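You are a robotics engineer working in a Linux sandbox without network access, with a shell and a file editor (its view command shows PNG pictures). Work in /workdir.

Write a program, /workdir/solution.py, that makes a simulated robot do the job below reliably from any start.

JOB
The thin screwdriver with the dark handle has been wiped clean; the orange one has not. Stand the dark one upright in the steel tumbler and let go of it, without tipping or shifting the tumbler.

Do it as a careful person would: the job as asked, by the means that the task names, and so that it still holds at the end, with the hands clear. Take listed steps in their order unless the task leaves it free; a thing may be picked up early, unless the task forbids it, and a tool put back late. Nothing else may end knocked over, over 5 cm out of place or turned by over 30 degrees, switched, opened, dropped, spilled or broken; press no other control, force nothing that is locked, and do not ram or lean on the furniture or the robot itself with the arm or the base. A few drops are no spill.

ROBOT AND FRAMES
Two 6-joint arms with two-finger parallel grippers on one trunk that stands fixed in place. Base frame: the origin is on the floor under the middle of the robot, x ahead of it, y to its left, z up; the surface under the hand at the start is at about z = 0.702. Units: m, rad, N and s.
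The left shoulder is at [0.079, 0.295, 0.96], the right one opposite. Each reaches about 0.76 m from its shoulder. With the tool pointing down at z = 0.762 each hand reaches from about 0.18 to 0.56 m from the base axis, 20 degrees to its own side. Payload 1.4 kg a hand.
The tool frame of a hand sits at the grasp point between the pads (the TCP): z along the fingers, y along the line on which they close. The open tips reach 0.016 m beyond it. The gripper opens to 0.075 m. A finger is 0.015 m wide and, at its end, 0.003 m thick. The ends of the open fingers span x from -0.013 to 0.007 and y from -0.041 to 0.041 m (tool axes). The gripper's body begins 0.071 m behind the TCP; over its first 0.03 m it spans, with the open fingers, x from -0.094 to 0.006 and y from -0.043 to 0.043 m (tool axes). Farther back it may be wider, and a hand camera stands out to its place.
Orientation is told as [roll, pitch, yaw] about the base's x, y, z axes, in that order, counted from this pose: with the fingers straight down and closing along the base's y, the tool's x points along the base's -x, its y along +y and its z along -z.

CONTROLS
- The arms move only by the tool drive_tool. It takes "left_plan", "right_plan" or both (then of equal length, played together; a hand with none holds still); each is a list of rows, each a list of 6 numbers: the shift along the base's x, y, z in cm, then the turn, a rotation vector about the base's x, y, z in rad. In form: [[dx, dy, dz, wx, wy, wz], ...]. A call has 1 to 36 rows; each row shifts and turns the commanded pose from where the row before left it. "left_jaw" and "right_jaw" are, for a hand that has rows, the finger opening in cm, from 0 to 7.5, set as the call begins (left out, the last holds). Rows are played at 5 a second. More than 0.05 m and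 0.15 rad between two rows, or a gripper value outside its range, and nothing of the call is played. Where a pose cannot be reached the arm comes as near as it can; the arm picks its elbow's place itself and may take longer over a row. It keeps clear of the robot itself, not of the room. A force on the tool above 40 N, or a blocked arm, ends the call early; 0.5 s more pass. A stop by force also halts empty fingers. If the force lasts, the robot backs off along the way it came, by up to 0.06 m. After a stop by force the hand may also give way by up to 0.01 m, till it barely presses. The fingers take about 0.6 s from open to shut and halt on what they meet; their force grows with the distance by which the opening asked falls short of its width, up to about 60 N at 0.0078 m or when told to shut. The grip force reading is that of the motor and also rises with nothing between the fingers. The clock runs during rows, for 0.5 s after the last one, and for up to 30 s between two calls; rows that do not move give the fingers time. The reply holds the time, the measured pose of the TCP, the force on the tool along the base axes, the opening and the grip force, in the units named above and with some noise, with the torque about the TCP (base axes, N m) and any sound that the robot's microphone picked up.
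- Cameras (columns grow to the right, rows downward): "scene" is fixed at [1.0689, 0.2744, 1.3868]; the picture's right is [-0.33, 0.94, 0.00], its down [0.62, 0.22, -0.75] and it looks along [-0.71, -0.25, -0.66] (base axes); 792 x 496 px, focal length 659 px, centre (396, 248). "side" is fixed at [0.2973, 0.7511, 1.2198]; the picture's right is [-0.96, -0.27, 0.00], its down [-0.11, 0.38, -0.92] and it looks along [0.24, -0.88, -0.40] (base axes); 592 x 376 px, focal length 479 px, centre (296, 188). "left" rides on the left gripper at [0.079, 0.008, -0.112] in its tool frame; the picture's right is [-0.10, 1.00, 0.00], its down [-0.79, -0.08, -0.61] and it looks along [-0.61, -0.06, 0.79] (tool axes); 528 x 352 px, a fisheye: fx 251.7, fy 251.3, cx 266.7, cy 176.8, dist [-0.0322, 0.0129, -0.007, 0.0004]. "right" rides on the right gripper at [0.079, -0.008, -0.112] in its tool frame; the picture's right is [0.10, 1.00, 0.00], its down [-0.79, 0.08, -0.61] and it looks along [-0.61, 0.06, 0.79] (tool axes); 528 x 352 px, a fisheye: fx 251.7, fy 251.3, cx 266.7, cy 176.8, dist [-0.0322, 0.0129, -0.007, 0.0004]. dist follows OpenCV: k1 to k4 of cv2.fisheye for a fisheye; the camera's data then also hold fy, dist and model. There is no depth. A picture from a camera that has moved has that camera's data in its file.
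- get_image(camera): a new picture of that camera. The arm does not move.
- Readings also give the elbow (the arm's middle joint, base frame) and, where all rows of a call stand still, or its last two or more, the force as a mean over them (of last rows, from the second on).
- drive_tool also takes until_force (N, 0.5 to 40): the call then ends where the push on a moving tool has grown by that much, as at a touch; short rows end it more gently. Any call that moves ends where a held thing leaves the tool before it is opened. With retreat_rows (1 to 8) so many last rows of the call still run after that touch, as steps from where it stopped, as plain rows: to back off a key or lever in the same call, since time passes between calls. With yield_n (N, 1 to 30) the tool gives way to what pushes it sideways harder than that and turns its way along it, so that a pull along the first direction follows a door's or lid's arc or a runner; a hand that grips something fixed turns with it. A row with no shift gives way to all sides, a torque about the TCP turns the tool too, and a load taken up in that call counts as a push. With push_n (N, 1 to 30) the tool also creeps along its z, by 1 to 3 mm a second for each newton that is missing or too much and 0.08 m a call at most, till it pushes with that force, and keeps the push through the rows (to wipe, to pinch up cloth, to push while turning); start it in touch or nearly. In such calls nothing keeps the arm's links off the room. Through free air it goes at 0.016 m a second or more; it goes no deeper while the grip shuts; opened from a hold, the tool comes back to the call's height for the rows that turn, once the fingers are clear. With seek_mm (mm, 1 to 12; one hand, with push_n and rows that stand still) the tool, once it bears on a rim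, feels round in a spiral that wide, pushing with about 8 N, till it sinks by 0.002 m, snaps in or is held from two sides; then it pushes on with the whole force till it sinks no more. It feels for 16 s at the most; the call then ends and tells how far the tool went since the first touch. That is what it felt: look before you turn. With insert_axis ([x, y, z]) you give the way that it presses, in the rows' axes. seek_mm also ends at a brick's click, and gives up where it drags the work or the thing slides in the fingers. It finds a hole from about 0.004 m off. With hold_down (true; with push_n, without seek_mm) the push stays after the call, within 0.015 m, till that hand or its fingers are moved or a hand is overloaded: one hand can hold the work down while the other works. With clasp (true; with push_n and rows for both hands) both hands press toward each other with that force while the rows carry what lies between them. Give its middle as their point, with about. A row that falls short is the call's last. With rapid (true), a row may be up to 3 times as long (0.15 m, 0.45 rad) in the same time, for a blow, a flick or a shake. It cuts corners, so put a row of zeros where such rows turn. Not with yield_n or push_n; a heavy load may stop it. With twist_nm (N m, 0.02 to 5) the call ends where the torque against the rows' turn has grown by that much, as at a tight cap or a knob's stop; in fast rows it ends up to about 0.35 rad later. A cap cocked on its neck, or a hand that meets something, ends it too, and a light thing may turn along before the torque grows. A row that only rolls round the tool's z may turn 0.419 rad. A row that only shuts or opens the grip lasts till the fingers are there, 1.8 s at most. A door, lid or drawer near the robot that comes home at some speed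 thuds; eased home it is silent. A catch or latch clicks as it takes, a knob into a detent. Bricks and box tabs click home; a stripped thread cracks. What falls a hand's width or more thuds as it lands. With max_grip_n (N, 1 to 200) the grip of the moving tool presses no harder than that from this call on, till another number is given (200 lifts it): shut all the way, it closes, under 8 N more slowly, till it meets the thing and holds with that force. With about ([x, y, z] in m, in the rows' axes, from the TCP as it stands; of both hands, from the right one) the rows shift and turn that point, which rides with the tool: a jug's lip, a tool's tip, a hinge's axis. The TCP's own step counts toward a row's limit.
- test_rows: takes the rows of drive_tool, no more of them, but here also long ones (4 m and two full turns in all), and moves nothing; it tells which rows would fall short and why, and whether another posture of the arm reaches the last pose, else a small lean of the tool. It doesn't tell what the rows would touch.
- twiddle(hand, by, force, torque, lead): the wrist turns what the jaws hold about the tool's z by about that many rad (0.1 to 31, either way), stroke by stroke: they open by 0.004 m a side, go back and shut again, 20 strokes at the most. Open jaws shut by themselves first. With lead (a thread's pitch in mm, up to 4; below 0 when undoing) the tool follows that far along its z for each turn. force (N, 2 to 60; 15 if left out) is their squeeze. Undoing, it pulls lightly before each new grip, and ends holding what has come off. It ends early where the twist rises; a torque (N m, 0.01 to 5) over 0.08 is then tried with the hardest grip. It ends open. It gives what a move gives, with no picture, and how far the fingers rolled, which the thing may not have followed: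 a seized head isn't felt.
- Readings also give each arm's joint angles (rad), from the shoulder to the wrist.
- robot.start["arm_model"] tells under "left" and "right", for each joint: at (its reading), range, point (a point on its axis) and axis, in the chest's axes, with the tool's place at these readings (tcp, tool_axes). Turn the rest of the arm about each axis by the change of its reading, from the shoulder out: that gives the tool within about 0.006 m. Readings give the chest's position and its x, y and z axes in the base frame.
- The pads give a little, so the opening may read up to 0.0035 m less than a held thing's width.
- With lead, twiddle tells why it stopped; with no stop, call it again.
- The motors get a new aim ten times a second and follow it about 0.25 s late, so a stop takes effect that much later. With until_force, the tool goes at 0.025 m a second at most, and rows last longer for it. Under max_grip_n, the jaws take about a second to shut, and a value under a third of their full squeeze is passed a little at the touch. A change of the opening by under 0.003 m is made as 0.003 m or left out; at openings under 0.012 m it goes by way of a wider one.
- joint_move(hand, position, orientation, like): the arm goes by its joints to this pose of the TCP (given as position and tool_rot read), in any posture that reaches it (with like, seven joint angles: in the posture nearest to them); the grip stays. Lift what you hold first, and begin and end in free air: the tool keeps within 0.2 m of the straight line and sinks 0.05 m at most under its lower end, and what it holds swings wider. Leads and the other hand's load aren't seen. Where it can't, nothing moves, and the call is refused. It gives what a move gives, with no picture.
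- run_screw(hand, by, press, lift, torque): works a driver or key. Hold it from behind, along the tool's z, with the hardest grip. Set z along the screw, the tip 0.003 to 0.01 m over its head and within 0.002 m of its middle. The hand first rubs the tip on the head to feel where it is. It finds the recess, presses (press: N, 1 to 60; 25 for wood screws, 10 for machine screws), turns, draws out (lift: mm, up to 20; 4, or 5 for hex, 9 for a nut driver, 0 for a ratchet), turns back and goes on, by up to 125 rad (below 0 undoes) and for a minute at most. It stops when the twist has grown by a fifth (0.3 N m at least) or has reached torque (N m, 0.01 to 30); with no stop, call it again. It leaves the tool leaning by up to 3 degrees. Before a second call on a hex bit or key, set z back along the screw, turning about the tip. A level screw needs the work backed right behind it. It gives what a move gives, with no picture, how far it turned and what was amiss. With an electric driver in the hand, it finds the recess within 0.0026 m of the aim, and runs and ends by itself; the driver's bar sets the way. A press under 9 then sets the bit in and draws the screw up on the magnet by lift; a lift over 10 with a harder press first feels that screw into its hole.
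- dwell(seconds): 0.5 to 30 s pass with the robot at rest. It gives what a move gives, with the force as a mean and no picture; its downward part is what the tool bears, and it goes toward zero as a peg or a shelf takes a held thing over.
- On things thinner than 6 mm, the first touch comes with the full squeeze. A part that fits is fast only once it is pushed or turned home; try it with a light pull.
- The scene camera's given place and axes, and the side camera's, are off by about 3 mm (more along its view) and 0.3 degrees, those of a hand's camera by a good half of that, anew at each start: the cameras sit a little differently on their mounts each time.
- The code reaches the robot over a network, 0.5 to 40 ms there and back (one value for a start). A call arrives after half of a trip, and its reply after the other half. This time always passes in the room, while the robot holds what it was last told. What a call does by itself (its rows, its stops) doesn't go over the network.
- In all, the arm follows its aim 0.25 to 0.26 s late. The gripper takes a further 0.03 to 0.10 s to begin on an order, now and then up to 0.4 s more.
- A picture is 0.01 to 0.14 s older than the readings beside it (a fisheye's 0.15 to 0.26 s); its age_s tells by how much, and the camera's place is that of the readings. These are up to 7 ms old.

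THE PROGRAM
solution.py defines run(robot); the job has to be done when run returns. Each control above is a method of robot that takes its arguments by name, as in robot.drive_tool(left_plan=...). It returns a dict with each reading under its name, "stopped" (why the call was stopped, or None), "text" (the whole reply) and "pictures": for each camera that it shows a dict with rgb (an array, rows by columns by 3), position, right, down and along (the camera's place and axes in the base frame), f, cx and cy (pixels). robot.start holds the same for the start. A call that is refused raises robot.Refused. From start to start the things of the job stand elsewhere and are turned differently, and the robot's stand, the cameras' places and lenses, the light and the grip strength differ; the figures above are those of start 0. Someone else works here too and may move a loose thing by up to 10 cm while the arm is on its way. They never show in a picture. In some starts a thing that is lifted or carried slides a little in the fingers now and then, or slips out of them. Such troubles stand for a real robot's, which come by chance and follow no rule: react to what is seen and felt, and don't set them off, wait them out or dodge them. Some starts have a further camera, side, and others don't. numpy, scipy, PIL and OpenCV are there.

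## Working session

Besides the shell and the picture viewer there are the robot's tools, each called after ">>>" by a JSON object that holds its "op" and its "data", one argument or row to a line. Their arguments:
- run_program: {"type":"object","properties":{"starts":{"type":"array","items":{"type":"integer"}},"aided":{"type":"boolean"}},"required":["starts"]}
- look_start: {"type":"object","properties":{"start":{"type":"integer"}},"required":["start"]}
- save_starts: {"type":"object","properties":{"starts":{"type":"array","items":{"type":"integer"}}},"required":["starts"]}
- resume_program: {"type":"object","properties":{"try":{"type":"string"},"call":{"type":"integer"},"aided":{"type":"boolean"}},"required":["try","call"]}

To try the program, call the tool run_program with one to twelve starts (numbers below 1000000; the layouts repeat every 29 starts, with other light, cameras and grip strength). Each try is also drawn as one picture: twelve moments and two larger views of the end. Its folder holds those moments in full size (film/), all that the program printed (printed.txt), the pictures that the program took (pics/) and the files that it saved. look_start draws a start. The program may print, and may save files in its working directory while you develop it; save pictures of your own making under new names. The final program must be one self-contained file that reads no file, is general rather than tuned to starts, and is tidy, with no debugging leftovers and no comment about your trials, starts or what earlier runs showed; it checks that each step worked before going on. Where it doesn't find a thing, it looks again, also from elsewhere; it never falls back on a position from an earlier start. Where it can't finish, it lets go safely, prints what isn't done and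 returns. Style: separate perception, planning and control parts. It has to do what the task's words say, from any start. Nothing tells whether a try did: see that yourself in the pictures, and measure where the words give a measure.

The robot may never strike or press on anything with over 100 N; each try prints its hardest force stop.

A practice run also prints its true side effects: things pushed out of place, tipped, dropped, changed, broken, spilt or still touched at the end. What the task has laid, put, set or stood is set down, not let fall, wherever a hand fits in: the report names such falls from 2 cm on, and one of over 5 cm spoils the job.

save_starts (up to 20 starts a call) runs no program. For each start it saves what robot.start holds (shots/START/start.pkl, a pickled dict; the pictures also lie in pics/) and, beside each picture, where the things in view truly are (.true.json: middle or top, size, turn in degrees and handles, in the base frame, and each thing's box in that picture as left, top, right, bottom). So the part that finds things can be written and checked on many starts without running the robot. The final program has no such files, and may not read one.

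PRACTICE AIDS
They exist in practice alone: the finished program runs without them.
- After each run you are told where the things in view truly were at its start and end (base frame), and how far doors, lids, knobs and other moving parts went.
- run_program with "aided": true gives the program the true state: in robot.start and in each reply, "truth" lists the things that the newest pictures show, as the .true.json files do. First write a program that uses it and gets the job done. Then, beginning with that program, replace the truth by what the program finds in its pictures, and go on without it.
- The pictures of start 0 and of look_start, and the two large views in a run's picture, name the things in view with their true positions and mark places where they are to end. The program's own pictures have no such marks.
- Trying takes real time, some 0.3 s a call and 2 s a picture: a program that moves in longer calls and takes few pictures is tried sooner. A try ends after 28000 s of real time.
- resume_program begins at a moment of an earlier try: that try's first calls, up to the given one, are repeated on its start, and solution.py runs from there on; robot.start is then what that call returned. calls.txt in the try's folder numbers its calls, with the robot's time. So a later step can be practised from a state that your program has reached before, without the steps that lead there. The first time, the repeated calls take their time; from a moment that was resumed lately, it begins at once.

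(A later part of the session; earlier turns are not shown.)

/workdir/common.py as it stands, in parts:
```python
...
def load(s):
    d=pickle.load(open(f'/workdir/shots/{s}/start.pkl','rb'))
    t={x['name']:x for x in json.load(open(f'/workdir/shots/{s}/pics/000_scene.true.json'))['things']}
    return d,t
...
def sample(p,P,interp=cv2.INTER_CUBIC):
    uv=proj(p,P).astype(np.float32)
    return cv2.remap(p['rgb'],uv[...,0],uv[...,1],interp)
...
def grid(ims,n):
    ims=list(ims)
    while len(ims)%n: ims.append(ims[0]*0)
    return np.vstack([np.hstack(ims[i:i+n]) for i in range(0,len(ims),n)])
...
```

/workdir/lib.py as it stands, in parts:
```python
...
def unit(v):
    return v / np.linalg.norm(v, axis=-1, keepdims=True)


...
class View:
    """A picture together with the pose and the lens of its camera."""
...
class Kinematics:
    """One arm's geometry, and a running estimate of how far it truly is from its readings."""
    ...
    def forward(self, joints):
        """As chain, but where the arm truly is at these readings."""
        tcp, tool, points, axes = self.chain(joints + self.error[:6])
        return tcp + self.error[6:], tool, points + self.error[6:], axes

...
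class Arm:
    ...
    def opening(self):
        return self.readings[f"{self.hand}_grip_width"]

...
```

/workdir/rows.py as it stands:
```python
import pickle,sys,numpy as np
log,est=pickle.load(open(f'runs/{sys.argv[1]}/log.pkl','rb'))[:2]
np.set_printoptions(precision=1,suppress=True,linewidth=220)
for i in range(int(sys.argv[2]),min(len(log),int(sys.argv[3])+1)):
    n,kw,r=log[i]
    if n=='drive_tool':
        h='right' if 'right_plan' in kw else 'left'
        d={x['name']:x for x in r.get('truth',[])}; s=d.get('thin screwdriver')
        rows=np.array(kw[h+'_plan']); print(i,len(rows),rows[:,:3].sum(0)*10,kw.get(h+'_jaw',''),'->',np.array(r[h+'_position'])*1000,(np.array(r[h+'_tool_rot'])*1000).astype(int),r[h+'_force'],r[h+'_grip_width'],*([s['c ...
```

View /workdir/view/close.png

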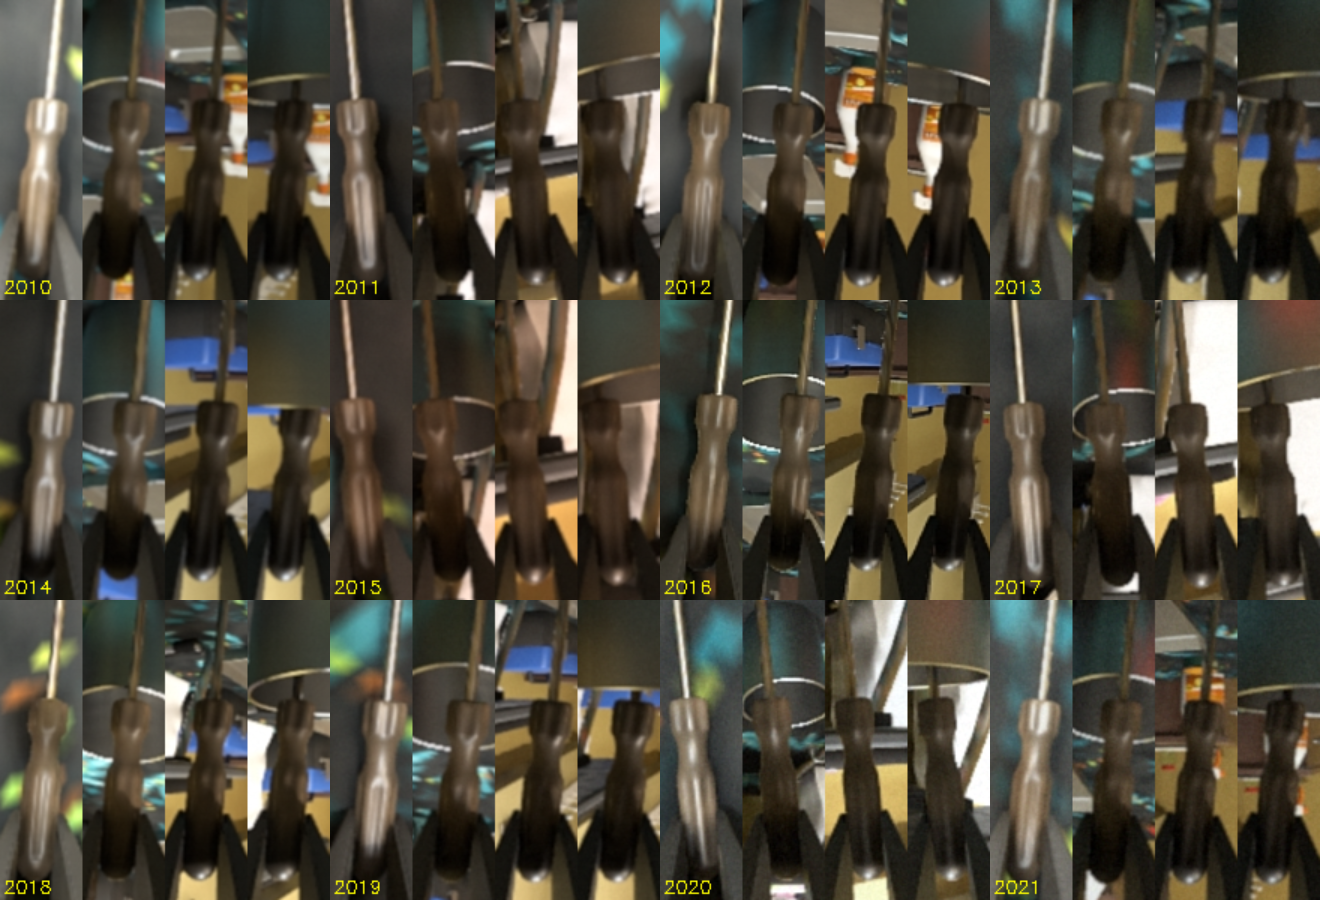

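```bash
cd /workdir; for d in runs/01[12]_*; do [ -f $d/pics/000_side.png ] || echo "no side $d"; done; grep step runs/012_start2015/notes.txt | sed -n '/^#8[0-9]/p' | tr '\n' ';'; echo; python3 rows.py 012_start2010 88 106 | cut -c1-120; python3 rows.py 012_start2020 53 72| cut -c1-120; python3 - <<'EOF'
import glob,pickle,numpy as np,cv2
from common import grid
ims=[]
for s in (2010,2020,2013,2012):
    log,est=pickle.load(open(f'runs/012_start{s}/log.pkl','rb'))[:2]; h=est[-1][1]
    P=[r['pictures'][h]['rgb'][0:260,150:390,::-1] for n,kw,r in log if n=='get_image' and kw['camera']==h]
    ims+=P[-5:]
cv2.imwrite('view/close.png',grid(ims,5))
EOF
```

```text
#86       step 113.5 drop 20.0 sank 14.0 -0.1;#87       step 99.5 drop 20.0 sank 6.4 0.0;#89       step 93.0 drop 20.0 sank 17.6 1.0;
88 2 [-0.1  0.3 -3. ]  -> [604.9 -47.9 832.8] [  181 -1194   365] [-0.7, -0.1, 1.3] 0.0143
89 2 [ 0.3  0.  -3. ]  -> [605.3 -47.9 831.4] [  181 -1195   365] [-0.3, 0.3, 1.0] 0.0143
90 2 [ 0.2 -0.  -3. ]  -> [606.3 -47.9 830.9] [  183 -1205   363] [-3.2, -0.6, 2.6] 0.0143
91 2 [0.  0.  4.1]  -> [606.3 -47.8 831.2] [  183 -1205   363] [-2.2, -0.5, 0.6] 0.0143
92 2 [0.  0.  2.5]  -> [606.3 -47.7 831.3] [  183 -1205   363] [-0.5, -0.7, -0.4] 0.0143
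93 2 [0.  0.  2.5]  -> [606.5 -47.5 831.6] [  183 -1205   363] [0.6, 0.4, -2.9] 0.0143
94 2 [0.  0.  2.5]  -> [606.4 -47.6 831.7] [  183 -1205   363] [1.5, 2.1, -1.8] 0.0143
95 2 [0.  0.  2.5]  -> [605.6 -48.2 831.8] [  184 -1198   363] [1.4, 0.7, -2.1] 0.0143
96 2 [0.  0.  2.5]  -> [604.9 -48.6 832. ] [  183 -1192   363] [1.1, 1.3, -3.5] 0.0143
100 1 [0. 0. 0.] 1.9 -> [605.  -49.  832.9] [  176 -1190   365] [2.9, 0.7, -2.9] 0.0193
101 1 [0. 0. 0.] 2.5 -> [605.2 -49.3 832.9] [  182 -1190   360] [2.9, 0.6, -3.1] 0.0253
102 1 [0. 0. 0.] 3.1 -> [604.9 -48.9 833. ] [  179 -1190   363] [2.8, 1.9, -2.4] 0.0314
103 1 [0. 0. 0.] 3.6999999999999997 -> [605. -49. 833.] [  187 -1188   356] [2.8, 1.4, -2.5] 0.0372
104 1 [0. 0. 0.] 4.3999999999999995 -> [605.  -49.1 833.2] [  185 -1190   360] [2.7, 1.6, -2.4] 0.0442
105 1 [0. 0. 0.] 6.5 -> [604.9 -48.8 833.3] [  185 -1190   360] [1.5, 1.2, -2.4] 0.0652
53 2 [ 0.1  0.8 -3. ]  -> [737.9  -8.4 842.1] [ -463 -1269   196] [1.4, -1.5, -0.2] 0.0125
54 2 [-0.3  0.1 -3. ]  -> [737.1  -7.6 834.7] [ -440 -1262   178] [-6.8, 3.5, 2.1] 0.0125
55 2 [ 0.  -0.4 -3. ]  -> [737.5  -8.5 835.7] [ -456 -1267   192] [-0.9, -0.6, 0.6] 0.0125
56 2 [0.  0.  4.5]  -> [737.3  -8.5 835.4] [ -452 -1267   188] [-2.0, 1.1, 0.3] 0.0125
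57 2 [0.  0.  2.5]  -> [737.2  -8.2 835.2] [ -445 -1263   184] [-0.8, 0.9, 0.6] 0.0125
58 2 [0.  0.  2.5]  -> [737.2  -8.1 835.4] [ -447 -1263   183] [2.3, -1.8, -1.7] 0.0125
59 2 [0.  0.  2.5]  -> [737.1  -8.1 835.4] [ -445 -1264   182] [6.0, -2.1, -1.7] 0.0125
60 2 [0.  0.  2.5]  -> [737.1  -8.1 835.6] [ -445 -1264   182] [5.2, -2.2, -1.7] 0.0125
61 2 [0.  0.  2.5]  -> [736.   -7.4 835.8] [ -433 -1259   171] [7.1, -3.5, -2.8] 0.0125
62 2 [0.  0.  2.5]  -> [735.9  -7.3 835.9] [ -430 -1256   168] [3.6, -1.7, -2.1] 0.0125
63 2 [0.  0.  2.5]  -> [735.8  -6.9 836.1] [ -421 -1253   159] [2.6, -1.0, -3.1] 0.0125
64 2 [0.  0.  2.5]  -> [736.   -7.3 840.1] [ -424 -1255   162] [9.2, -5.1, -3.8] 0.0125
68 1 [0. 0. 0.] 1.9 -> [736.2  -7.2 841.7] [ -424 -1257   161] [7.1, -4.1, -3.3] 0.0183
69 1 [0. 0. 0.] 2.5 -> [736.2  -7.1 841.8] [ -422 -1257   159] [7.3, -3.5, -2.6] 0.0246
70 1 [0. 0. 0.] 3.1 -> [736.2  -7.1 841.8] [ -421 -1257   159] [8.1, -2.8, -2.1] 0.0304
71 1 [0. 0. 0.] 3.6999999999999997 -> [736.3  -7.1 841.9] [ -421 -1257   159] [7.5, -4.1, -3.4] 0.0367
72 1 [0. 0. 0.] 4.3999999999999995 -> [736.3  -7.  842. ] [ -421 -1258   159] [7.5, -4.3, -2.4] 0.0445
```

View /workdir/view/close.png

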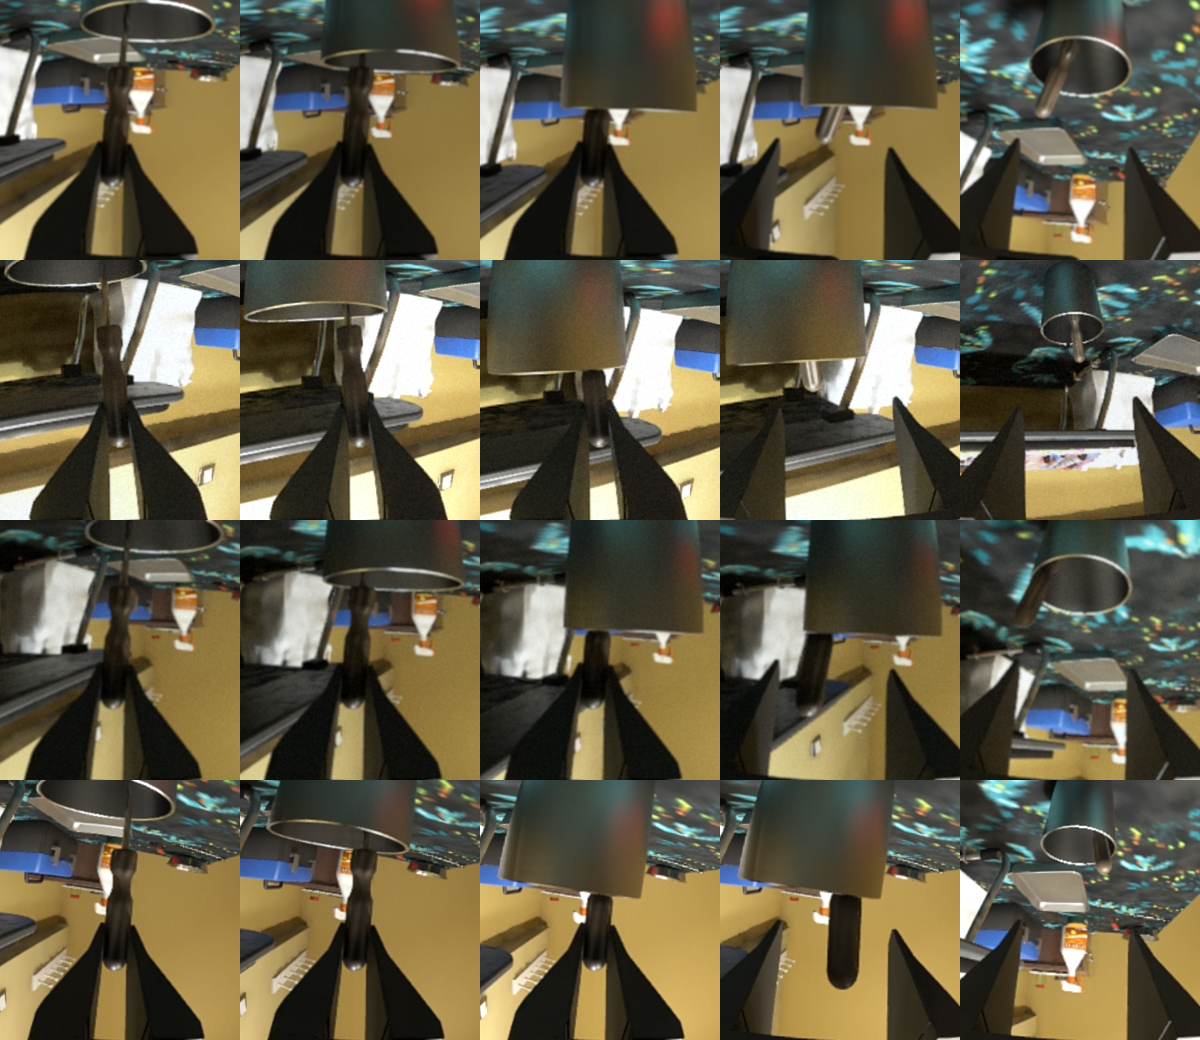

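```bash
cd /workdir
cat > states.py <<'EOF'
"""collect hand views while holding / after release, with estimated tool pose, rim and held pose"""
import glob,pickle,numpy as np,lib,cv2,sys,re
items=[]
for f in sorted(glob.glob('runs/012_*/log.pkl')):
    log,est=pickle.load(open(f,'rb'))[:2]
    txt=open(f.replace('log.pkl','notes.txt')).read()
    num=lambda s: np.array([float(x) for x in s.split(',')])
    m=re.findall(r'#(\d+) held Held\(butt=array\(\[(.*?)\]\), direction=array\(\[(.*?)\]',txt)[-1]
    c0=int(m[0]); held=(num(m[1]),lib.unit(num(m[2])))
    rim=num(re.findall(r'tumbler look \(array\(\[(.*?)\]',txt)[-1])
    K={h:lib.Kinematics(log[0][2],h) for h in lib.HANDS}
    h=est[-1][1]; seq=[]; fixed=[]
    for i,(n,kw,r) in enumerate(log):
        for c,hh,e,_ in est:
            if c<=i: K[hh].error=e
        if n!='get_image': R=r; continue
        if kw['camera']=='scene' and i>len(log)-4: fixed.append(lib.View(r['pictures']['scene']))
        if kw['camera']!=h or i<c0: continue
        tcp,tool,_,_=K[h].forward(np.array(R[h+'_joint angles'])[K[h].JOINTS])
        rt=np.array(R[h+'_position']); rR=lib.Rotation.from_euler('xyz',R[h+'_tool_rot']).as_matrix()@lib.TOOL_DOWN
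        v=lib.View(r['pictures'][h]); C=tool@rR.T; v.position,v.axes=tcp+C@(v.position-rt),C@v.axes
        seq.append(dict(i=i,view=v,tcp=tcp,tool=tool,w=R[h+'_grip_width']))
    items.append(dict(run=f.split('/')[1],seq=seq,held=held,rim=rim,scene=fixed[-1],first=lib.View(log[0][2]['pictures']['scene'])))
pickle.dump(items,open('cache/states.pkl','wb')); print([len(x['seq']) for x in items])
EOF
python3 states.py; python3 - <<'EOF'
import pickle,numpy as np,lib,cv2
from common import grid
items=pickle.load(open('cache/states.pkl','rb'))
# mean rectified handle (after gripping) and tumbler wall, to read off the profiles
ims=[]
for it in items[:6]:
    s=it['seq'][1]; b=s['tcp']+s['tool']@it['held'][0]; d=s['tool']@it['held'][1]
    t,u=np.meshgrid(np.arange(-0.01,0.11,0.0002),np.arange(-0.012,0.012,0.0002))
    P=b+t[...,None]*d+u[...,None]*s['tool'][:,1]
    im=np.clip(s['view'].sample(P)[0]*1.5,0,255).astype(np.uint8)[...,::-1].copy()
    for k in range(0,600,50): cv2.line(im,(k,0),(k,8),(0,255,255))
    ims.append(im)
A=grid(ims,2)
ims=[]
for it in items[:4]:
    s=it['seq'][-3]; v=s['view']; f=lib.unit((it['rim']-v.position)*[1,1,0]); w=np.cross(lib.UP,f)
    u,z=np.meshgrid(np.arange(-0.06,0.06,0.0004),np.arange(0.02,-0.08,-0.0004))
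    im=np.clip(v.sample(it['rim']+u[...,None]*w+z[...,None]*lib.UP)[0]*1.5,0,255).astype(np.uint8)[...,::-1].copy()
    for k in (50,250): cv2.line(im,(k,0),(k,250),(0,255,255))
    ims.append(im)
cv2.imwrite('view/close.png',np.vstack([A,grid(ims,4)]))
EOF
```

```text
[9, 9, 9, 9, 9, 9, 9, 9, 9, 9, 9, 9]
```

View /workdir/view/close.png

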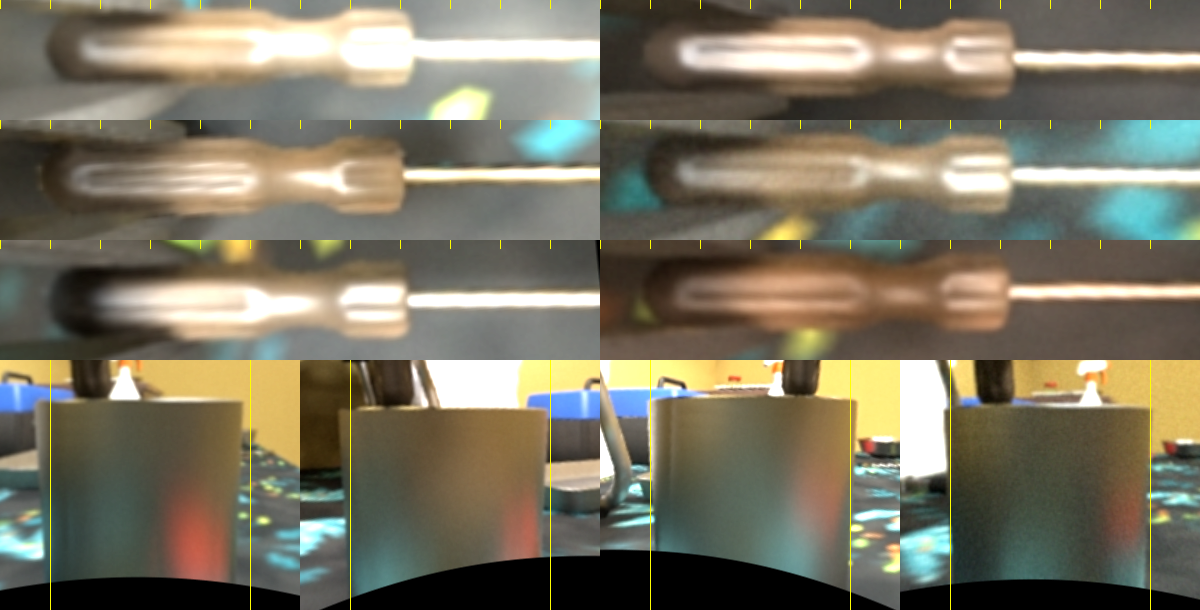

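```bash
cd /workdir && ls && wc -l src/*.py && cat src/a_head.py src/b_perc.py
```

```text
brief.py
build.sh
cache
closeups.py
common.py
dev.sh
devwrap.py
exp_rel.py
hover.py
inhand.py
kin.py
lib.py
mont.py
o1.txt
o2.txt
pics
reg.py
rows.py
runs
shots
show.py
solution.py
src
start0
states.py
summ.py
t_cache.py
t_close.py
t_perc.py
t_plan.py
t_reg.py
t_reg2.py
tlog.py
view
   53 src/a_head.py
  447 src/b_perc.py
  433 src/c_plan.py
  171 src/d_ctrl.py
  144 src/e_job.py
 1248 total
"""Stand the thin dark screwdriver in the steel tumbler, tip down."""

import copy
import itertools
from dataclasses import dataclass, replace

import cv2
import numpy as np
from scipy.optimize import least_squares
from scipy.spatial.distance import cdist
from scipy.spatial.transform import Rotation

# Sizes of the things, in m.
TABLE_Z = 0.702
DRIVER_LENGTH = 0.14
HANDLE_LENGTH = 0.072
HANDLE_RADIUS = 0.0075
AXIS_Z = TABLE_Z + 0.007
TUMBLER_RADIUS = 0.04
RIM_RADIUS = 0.0385
RIM_Z = TABLE_Z + 0.1
TUMBLER_FLOOR_Z = TABLE_Z + 0.009
LAP_TABLE_Z = TABLE_Z + 0.24

HANDS = ("left", "right")
UP = np.array([0.0, 0.0, 1.0])
TOOL_DOWN = np.diag([-1.0, 1.0, -1.0])


def unit(v):
    return v / np.linalg.norm(v, axis=-1, keepdims=True)


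def heading(yaw):
    """Level unit vector(s) of the given yaw."""
    return np.stack([np.cos(yaw), np.sin(yaw), np.zeros_like(yaw)], -1)


def turn(axis, angle):
    """Rotation matrix (or a stack of them) about a unit axis."""
    cross = np.cross(np.eye(3), axis)
    angle = np.asarray(angle)[..., None, None]
    return np.eye(3) + np.sin(angle) * cross + (1 - np.cos(angle)) * (cross @ cross)


def rotation_vector(matrix):
    return Rotation.from_matrix(matrix).as_rotvec()


def wrap(angle):
    return (angle + np.pi) % (2 * np.pi) - np.pi


# ----------------------------------------------------------------------------
# Perception
# ----------------------------------------------------------------------------

class View:
    """A picture together with the pose and the lens of its camera."""

    def __init__(self, picture):
        self.rgb = np.ascontiguousarray(picture["rgb"], dtype=np.uint8)
        self.position = np.array(picture["position"], float)
        axes = np.array([picture["right"], picture["down"], picture["along"]], float).T
        self.axes = Rotation.from_matrix(axes).as_matrix()
        self.focal = np.array([picture["f"], picture.get("fy", picture["f"])], float)
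        self.centre = np.array([picture["cx"], picture["cy"]], float)
        self.fisheye = picture.get("model") == "fisheye"
        self.distortion = np.r_[np.asarray(picture["dist"])[::-1], 1.0] if self.fisheye else None
        self.usable = np.zeros(self.rgb.shape[:2], np.uint8)
        self.usable[2:-2, 2:-2] = 1
        if self.fisheye:
            rows, columns = np.indices(self.usable.shape)
            off_axis = np.hypot(columns - self.centre[0], rows - self.centre[1]) / self.focal[0]
            self.usable[off_axis > 1.03] = 0

    def without(self, *solids):
        """The same view, blind where it shows these convex solids (each given by its corners)."""
        view = copy.copy(self)
        view.usable = self.usable.copy()
        for corners in solids:
            if ((corners - self.position) @ self.axes[:, 2]).min() > 0.01:
                outline = cv2.convexHull(np.clip(self.project(corners), -5000, 5000).astype(np.int32))
                cv2.fillConvexPoly(view.usable, outline, 0)
                cv2.polylines(view.usable, [outline], True, 0, 7)
        return view

    def moved(self, change):
        """The same picture with its camera shifted by change[:3] and turned by change[3:]."""
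        view = copy.copy(self)
        view.position = self.position + change[:3]
        view.axes = Rotation.from_rotvec(change[3:]).as_matrix() @ self.axes
        return view

    def project(self, points):
        local = (points - self.position) @ self.axes
        if not self.fisheye:
            return self.centre + self.focal * local[..., :2] / np.maximum(local[..., 2:], 1e-3)
        radius = np.hypot(local[..., 0], local[..., 1]) + 1e-9
        angle = np.arctan2(radius, local[..., 2])
        bent = angle * np.polyval(self.distortion, np.minimum(angle, 1.5) ** 2)
        return self.centre + self.focal * local[..., :2] * (bent / radius)[..., None]

    def sample(self, points):
        """Colours at a grid of points in space, and which of the points the picture covers."""
        pixels = np.clip(self.project(points), -9, 9999).astype(np.float32)
        colours = cv2.remap(self.rgb, pixels, None, cv2.INTER_LINEAR).astype(np.float32)
        return colours, cv2.remap(self.usable, pixels, None, cv2.INTER_NEAREST) > 0

    def steepness(self, points):
        """Sine of the angle at which the camera looks down on the points."""
        return unit(self.position - points)[..., 2]


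def gripper_solids(opening):
    """The two fingers and the gripper's body, as corners in the tool frame."""
    finger = np.array([(0.007, 0, 0.017), (-0.01, 0, 0.017), (0.007, 0.004, 0.017), (0.008, 0, -0.06),
                       (0.008, 0.024, -0.06), (-0.094, 0, -0.053), (-0.094, 0.024, -0.053)])
    finger += [0, opening / 2, 0]
    body = np.array(list(itertools.product((0.009, -0.094), (-0.058, 0, 0.058), (-0.056, -0.16))))
    return finger, finger * [1, -1, 1], body


def tumbler_solid(rim):
    ring = rim + (TUMBLER_RADIUS + 0.002) * heading(np.linspace(0, 2 * np.pi, 16))
    return np.vstack([ring, ring - (RIM_Z - TABLE_Z) * UP])


def level_grid(centre, z, half_size, step, yaw=0.0):
    """A square of points at height z; its columns run along the heading of yaw."""
    ticks = step * np.arange(-round(half_size / step), round(half_size / step) + 1)
    along, across = np.meshgrid(ticks, ticks)
    origin = np.array([centre[0], centre[1], z])
    return origin + along[..., None] * heading(yaw) + across[..., None] * heading(yaw + np.pi / 2)


def shifted(image, columns, rows):
    """The image as seen from so many (fractional) pixels farther on."""
    matrix = np.float32([[1, 0, -columns], [0, 1, -rows]])
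    return cv2.warpAffine(image, matrix, image.shape[1::-1], borderMode=cv2.BORDER_REPLICATE)


def masked_blur(image, mask, sigma):
    weight = mask.astype(np.float32)
    total = cv2.GaussianBlur(weight, (0, 0), sigma) + 1e-6
    if image.ndim == 3:
        weight, total = weight[..., None], total[..., None]
    return cv2.GaussianBlur(image * weight, (0, 0), sigma) / total


WORK_CENTRE = np.array([0.53, -0.08])
WORK_HALF_SIZE = 0.5


class ClothMap:
    """A top-down map of the table cloth's print, in the frame of the scene camera.

    Matching a picture against it gives the true pose of the camera that took it.
    """

    STEP = 0.002
    PATCH = 14

    def __init__(self, scene_view):
        self.points = level_grid(WORK_CENTRE, TABLE_Z, WORK_HALF_SIZE + 0.06, self.STEP)
        self.total = np.zeros(self.points.shape, np.float32)
        self.weight = np.zeros(self.points.shape[:2], np.float32)
        self.flat = np.zeros(self.points.shape[:2], np.uint8)
        self.depth = np.zeros(self.points.shape[:2], np.float32)
        self.add(scene_view)

    def pattern(self, view):
        """Band-passed colour of the cloth as seen in the view, and where it is seen."""
        colours, seen = view.sample(self.points)
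        seen &= view.steepness(self.points) > 0.28
        red, green, blue = np.moveaxis(colours, -1, 0)
        level = red + green + blue + 90
        tones = np.stack([(green + blue - 2 * red) / level, 1.5 * (green - blue) / level,
                          0.25 * np.log(level)], -1)
        if seen.any():
            bright = (red > 2.2 * np.percentile(red[seen], 20) + 20).astype(np.uint8)
            bare = cv2.morphologyEx(bright, cv2.MORPH_OPEN, np.ones((13, 13), np.uint8))
            seen &= cv2.dilate(bare, np.ones((5, 5), np.uint8)) == 0
        return (masked_blur(tones, seen, 0.8) - masked_blur(tones, seen, 6)) * seen[..., None], seen

    def add(self, view):
        pattern, seen = self.pattern(view)
        self.total += pattern
        self.weight += seen

    def matches(self, view, reach):
        """Where patches of the cloth lie by the view's pose, and where they lie in the map."""
        pattern, seen = self.pattern(view)
        mean = self.total / np.maximum(self.weight, 1)[..., None]
        half, window = self.PATCH, (2 * self.PATCH + 1,) * 2
        worthwhile = ((cv2.blur(seen.astype(np.float32), window) > 0.85)
                      & (cv2.blur(np.minimum(self.weight, 1), window) > 0.3)
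                      & (cv2.blur((pattern[..., :2] ** 2).sum(-1), window) > 0.02 ** 2))
        wide = half + reach
        guessed, found = [], []
        for row, column in itertools.product(range(wide, len(mean) - wide, 10), repeat=2):
            if not worthwhile[row, column]:
                continue
            fit = cv2.matchTemplate(mean[row - wide:row + wide + 1, column - wide:column + wide + 1],
                                    pattern[row - half:row + half + 1, column - half:column + half + 1],
                                    cv2.TM_CCORR_NORMED)
            _, best, _, (u, v) = cv2.minMaxLoc(fit)
            if best > 0.55 and 0 < u < 2 * reach and 0 < v < 2 * reach:
                offset = [u - reach + peak_offset(fit[v, u - 1:u + 2]),
                          v - reach + peak_offset(fit[v - 1:v + 2, u]), 0]
                guessed.append(self.points[row, column])
                found.append(self.points[row, column] + self.STEP * np.array(offset))
        return np.array(guessed), np.array(found)

    def register(self, view, reach=25):
        """The view with its camera's pose corrected, or None if too little cloth is recognised."""
        spread = np.repeat([0.02, 0.08], 3)
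        change = np.zeros(6)
        for search in (reach, 6, 3):
            guessed, found = self.matches(view.moved(change), search)
            if len(found) < 15:
                return None
            current = view.moved(change)
            rays = (guessed - current.position) @ current.axes

            def misfit(trial):
                moved = view.moved(trial)
                aims = rays @ moved.axes.T
                hits = moved.position + aims * ((TABLE_Z - moved.position[2]) / aims[:, 2:])
                return (hits - found)[:, :2]

            if search == reach:
                change = consensus(misfit, spread)
            for tolerance in (0.008, 0.004, 0.003):
                good = np.linalg.norm(misfit(change), axis=1) < tolerance
                change = least_squares(
                    lambda trial: np.r_[misfit(trial)[good].ravel() / 0.002, trial / spread], change).x
        if good.sum() < max(15, 0.5 * len(found)) or np.abs(change / spread).max() > 2.5:
            return None
        self.confirm(found[good])
        return view.moved(change)

    def cells(self, points):
        index = np.rint((points[..., :2] - self.points[0, 0, :2]) / self.STEP).astype(int)
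        return np.moveaxis(np.clip(index, 0, len(self.points) - 1), -1, 0)

    def confirm(self, points):
        """Note that two views agree on level cloth at these points."""
        columns, rows = self.cells(points)
        self.flat[rows, columns] = 1

        def distance(mask):
            return self.STEP * cv2.distanceTransform(mask.astype(np.uint8), cv2.DIST_L2, 5)

        grown = distance(self.flat == 0) < 0.08
        table = distance(grown) > 0.065
        self.depth = distance(table) - distance(~table)

    def depth_inside(self, points):
        """How far the points lie within the level cloth recognised so far (below 0: outside)."""
        columns, rows = self.cells(points)
        return self.depth[rows, columns]


def peak_offset(three):
    """Sub-pixel place of a peak, from its value and those of its two neighbours."""
    return 0.5 * (three[0] - three[2]) / (three[0] + three[2] - 2 * three[1] - 1e-9)


def consensus(misfit, spread, trials=400):
    """The small change of pose that most matches agree with (RANSAC, linearised)."""
    base = misfit(np.zeros(6))
    slope = np.stack([(misfit(1e-4 * axis) - base) / 1e-4 for axis in np.eye(6)], -1)
    picks = np.random.default_rng(0).integers(len(base), size=(trials, 3))
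    a, b = slope[picks].reshape(trials, 6, 6), base[picks].reshape(trials, 6, 1)
    a_t = a.transpose(0, 2, 1)
    changes = -np.linalg.solve(a_t @ a + np.diag((0.003 / spread) ** 2), a_t @ b)[..., 0]
    errors = np.linalg.norm(base + np.einsum("nij,tj->tni", slope, changes), axis=-1)
    return changes[(errors < 0.006).sum(1).argmax()]


@dataclass
class Lying:
    """The screwdriver on the table: its middle, and the yaw from handle to tip."""
    middle: np.ndarray
    yaw: float
    score: float = 0.0

    def point(self, from_butt):
        return self.middle + (from_butt - DRIVER_LENGTH / 2) * heading(self.yaw)


def colour_cues(view, points):
    """Log of red, likeness to the dark handle's brown, likeness to orange, and coverage."""
    colours, seen = view.sample(points)
    seen &= view.steepness(points) > 0.25
    if seen.sum() < 100:
        return np.zeros(seen.shape + (4,), np.float32)
    red, green, blue = np.moveaxis(np.log(colours + 8), -1, 0)
    warmth = masked_blur(red - green, seen, 1.0)
    grey = seen & (red < np.percentile(red[seen], 60)) & (np.abs(warmth) < 0.1)
    grey = grey if grey.any() else seen
    warmth -= np.median(warmth[grey])
    yellowness = masked_blur(green - blue, seen, 1.0) - np.median((green - blue)[grey])
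    glow = np.exp(red - np.median(red[grey])) * (1 - np.exp(-warmth))
    orange = np.clip((glow - 0.8) / 0.3, 0, 1) * (warmth > 0.25) * (yellowness < 0.7 * warmth)
    brown = np.clip((warmth - 0.02) / 0.1, 0, 1) * np.clip((0.6 - warmth) / 0.1, 0, 1)
    brown *= np.clip((0.25 + 1.2 * warmth - yellowness) / 0.1, 0, 1)
    brown *= 1 - cv2.dilate(orange, np.ones((5, 5), np.uint8))
    return np.stack([red, brown * seen, orange * seen, seen], -1).astype(np.float32)


def driver_likeness(cues, step, slack, least_seen):
    """For each pixel, how well a screwdriver with its middle there and its tip to the right fits."""
    red, brown, _, seen = (np.ascontiguousarray(cue) for cue in np.moveaxis(cues, -1, 0))

    def smooth(image, length, width):
        return cv2.blur(image, (2 * round(length / step / 2) + 1, 2 * round(width / step / 2) + 1))

    def flanks(image, distance):
        return shifted(image, 0, distance / step), shifted(image, 0, -distance / step)

    def stretch(image, start, end):
        return shifted(smooth(image, end - start, 0), (start + end) / 2 / step, 0)

    line = smooth(red, 0.005, 0)
    covered = seen * np.minimum(*flanks(seen, 0.005))
    ridge = np.clip((line - np.maximum(*flanks(line, 0.004))) / 0.25, -0.2, 1) * covered
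    bar = smooth(brown, 0, 0.009) - np.mean(flanks(smooth(brown, 0, 0.005), 0.0135), 0)
    hump = smooth(red, 0.005, 0.009) - np.mean(flanks(smooth(red, 0.005, 0.003), 0.0115), 0)
    bar = 0.75 * bar + 0.25 * np.clip(hump / 0.3, -1, 1) * smooth(brown, 0, 0.009)
    butt, tip = -DRIVER_LENGTH / 2, DRIVER_LENGTH / 2
    collar = butt + HANDLE_LENGTH
    overhang = np.maximum(stretch(bar, butt - 0.018, butt - 0.002), 0)
    overhang += np.maximum(stretch(bar, collar + 0.002, collar + 0.018) - 0.2, 0)
    handle = stretch(bar, butt, collar) - 0.2 * overhang
    shaft = stretch(ridge, collar, tip) / np.maximum(stretch(covered, collar, tip), least_seen)
    shaft -= 0.2 * np.maximum(stretch(ridge, tip + 0.002, tip + 0.018), 0)
    shaft = cv2.dilate(shaft, np.ones((2 * slack + 1, 1), np.uint8))
    return 0.3 * (handle + shaft) + 0.4 * np.minimum(handle, shaft)


def best_driver_fit(cues, points, step, yaws, slack, least_seen, allowed):
    """The best fit over all pixels of a top-down grid and the given yaws."""
    size = len(cues)
    middle = ((size - 1) / 2,) * 2
    best = None
    for yaw in yaws:
        matrix = cv2.getRotationMatrix2D(middle, np.degrees(yaw), 1)
        likeness = driver_likeness(cv2.warpAffine(cues, matrix, (size, size)), step, slack, least_seen)
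        mask = cv2.warpAffine(allowed, matrix, (size, size))
        _, score, _, (column, row) = cv2.minMaxLoc(likeness, mask)
        if best is None or score > best.score:
            offset = (column - middle[0]) * heading(yaw) + (row - middle[1]) * heading(yaw + np.pi / 2)
            best = Lying(points[size // 2, size // 2] + step * offset, wrap(yaw), score)
    return best


def find_driver(view, may_lie_at, centre=WORK_CENTRE, half_size=WORK_HALF_SIZE):
    """The most likely place of the dark screwdriver on the table, in one view."""
    step = 0.0014
    points = level_grid(centre, AXIS_Z, half_size, step)
    allowed = may_lie_at(points).astype(np.uint8)
    rough = best_driver_fit(colour_cues(view, points), points, step, np.radians(range(0, 360, 5)), 1, 0.7, allowed)
    step = 0.0008
    points = level_grid(rough.middle, AXIS_Z, 0.11, step)
    near = (np.linalg.norm(points - rough.middle, axis=-1) < 0.02).astype(np.uint8)
    yaws = rough.yaw + np.radians(np.arange(-6, 6.1, 0.75))
    return best_driver_fit(colour_cues(view, points), points, step, yaws, 0, 0.45, near)


def find_tumbler(view, may_stand_at, centre=WORK_CENTRE, half_size=WORK_HALF_SIZE):
    """The middle of the tumbler's rim, found as a thin bright ring, and how well the ring fits."""
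    step = 0.00125
    points = level_grid(centre, RIM_Z, half_size, step)
    colours, seen = view.sample(points)
    seen = cv2.erode((seen & (view.steepness(points) > 0.15)).astype(np.float32), np.ones((9, 9)))
    level = cv2.GaussianBlur(np.log(colours[..., 0] + 12), (0, 0), 0.7)
    slope_y, slope_x = np.gradient(level)
    strength = cv2.GaussianBlur(slope_x ** 2 + slope_y ** 2, (0, 0), 1.2) + 0.03 ** 2
    grain = [cv2.GaussianBlur(part, (0, 0), 1.2) / strength
             for part in (slope_x ** 2 - slope_y ** 2, 2 * slope_x * slope_y)]
    angles = np.linspace(0, np.pi, 24, endpoint=False)
    total, count = np.zeros_like(level), np.zeros_like(level)
    for angle in angles:
        x, y, _ = heading(angle) / step
        beside = np.maximum(shifted(level, 0.004 * x, 0.004 * y), shifted(level, -0.004 * x, -0.004 * y))
        ridge = np.clip((level - beside) / 0.3, 0, 1)
        tangent = grain[0] * float(np.cos(2 * angle)) + grain[1] * float(np.sin(2 * angle))
        evidence = 0.5 * (ridge + tangent) * seen
        for radius in (RIM_RADIUS, -RIM_RADIUS):
            total += shifted(evidence, radius * x, radius * y)
            count += shifted(seen, radius * x, radius * y)
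    likeness = cv2.GaussianBlur(total / np.maximum(count, 1.4 * len(angles)), (0, 0), 0.7)
    _, score, _, (column, row) = cv2.minMaxLoc(likeness, may_stand_at(points).astype(np.uint8))
    return points[row, column], score


def find_orange_things(view):
    """Points on whatever orange lies on the table: the other screwdriver, to be kept clear of."""
    step = 0.002
    points = level_grid(WORK_CENTRE, AXIS_Z + 0.003, WORK_HALF_SIZE, step)
    orange = (colour_cues(view, points)[..., 2] > 0.5).astype(np.uint8)
    count, labels = cv2.connectedComponents(cv2.morphologyEx(orange, cv2.MORPH_CLOSE, np.ones((3, 3))))
    found = [np.zeros((0, 3))]
    for label in range(1, count):
        blob = points[labels == label]
        if 0.0004 < len(blob) * step ** 2 < 0.004:
            spreads, directions = np.linalg.eigh(np.cov(blob.T))
            if 0.03 < np.sqrt(12 * spreads[2]) < 0.1:
                found.append(blob.mean(0) + np.linspace(-0.06, 0.06, 7)[:, None] * directions[:, 2])
    return np.vstack(found)


class LapTable:
    """The front edge of the raised lap table, voted for by every view of its bright top."""

    STEP = 0.004
    NORMALS = heading(np.radians(np.arange(90, 270, 1.0)))
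    OFFSETS = np.arange(-0.5, 0.1, STEP)

    def __init__(self):
        self.votes = np.zeros((len(self.NORMALS), len(self.OFFSETS) - 1), np.float32)
        self.normal, self.offset = None, None

    def add(self, view, weight=1.0):
        points = level_grid(WORK_CENTRE + [0.2, -0.1], LAP_TABLE_Z, 0.6, self.STEP)
        colours, seen = view.sample(points)
        seen &= view.steepness(points) > 0.12
        red, green, _ = np.moveaxis(colours, -1, 0)
        top = (seen & (red > 165) & (green > 175) & (green > 0.93 * red)).astype(np.uint8)
        top = cv2.morphologyEx(top, cv2.MORPH_CLOSE, np.ones((3, 3)))
        top = cv2.morphologyEx(top, cv2.MORPH_OPEN, np.ones((5, 5))).astype(np.float32)
        dark = (seen & (cv2.blur(red, (5, 5)) < 115)).astype(np.float32)
        border = (top > cv2.erode(top, np.ones((3, 3)))) & (cv2.erode(seen.astype(np.uint8), np.ones((5, 5))) > 0)
        for votes, normal in zip(self.votes, self.NORMALS):
            x, y, _ = normal / self.STEP
            facing = (border & (shifted(top, -0.012 * x, -0.012 * y) > 0.5)
                      & (shifted(top, 0.012 * x, 0.012 * y) < 0.5) & (shifted(dark, 0.07 * x, 0.07 * y) > 0.5))
            offsets = (points[facing][:, :2] - WORK_CENTRE) @ normal[:2]
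            votes += weight * self.STEP / np.abs(normal).sum() * np.histogram(offsets, self.OFFSETS)[0]
        _, length, _, (column, row) = cv2.minMaxLoc(3 * cv2.blur(cv2.blur(self.votes, (3, 1)), (1, 3)))
        if length > 0.2:
            self.normal, self.offset = self.NORMALS[row], self.OFFSETS[column] + self.STEP / 2

    @property
    def found(self):
        return self.normal is not None

    def ahead(self, points):
        """How far the points lie in front of the edge, on the robot's side."""
        if not self.found:
            return np.full(points.shape[:-1], 1.0)
        return (points[..., :2] - WORK_CENTRE) @ self.normal[:2] - self.offset


class World:
    """What is known of the table and the things on it."""

    DRIVER_THRESHOLD = 0.5
    TUMBLER_THRESHOLD = 0.4

    def __init__(self, scene_view):
        self.cloth = ClothMap(scene_view)
        self.lap_table = LapTable()
        self.lap_table.add(scene_view, weight=2.0)
        self.rim = None
        self.orange = np.zeros((0, 3))

    def extend_maps(self, view):
        self.cloth.add(view)
        self.lap_table.add(view)

    def on_table(self, points, leeway):
        return (self.cloth.depth_inside(points) > -leeway) & (self.lap_table.ahead(points) > -0.05)

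    def hide_tumbler(self, view):
        return view if self.rim is None else view.without(tumbler_solid(self.rim))

    def spot_tumbler(self, views, centre=WORK_CENTRE, half_size=WORK_HALF_SIZE):
        """Update the tumbler's place from the view that shows it best; False if none does."""
        fits = [find_tumbler(view, lambda points: self.on_table(points, 0.15), centre, half_size) for view in views]
        rim, score = max(fits, key=lambda fit: fit[1])
        if score > self.TUMBLER_THRESHOLD:
            self.rim = rim
        return score > self.TUMBLER_THRESHOLD

    def spot_driver(self, view, centre=WORK_CENTRE, half_size=WORK_HALF_SIZE):
        """The dark screwdriver as it lies in this view, or None."""
        lying = find_driver(self.hide_tumbler(view), lambda points: self.on_table(points, 0.1), centre, half_size)
        return lying if lying.score > self.DRIVER_THRESHOLD else None

    def spot_orange(self, views):
        """Update the orange screwdriver's place, keeping the old one where no view shows it."""
        points = np.vstack([find_orange_things(self.hide_tumbler(view)) for view in views])
        points = points[self.on_table(points, 0.15)]
        if len(points):
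            self.orange = points
```

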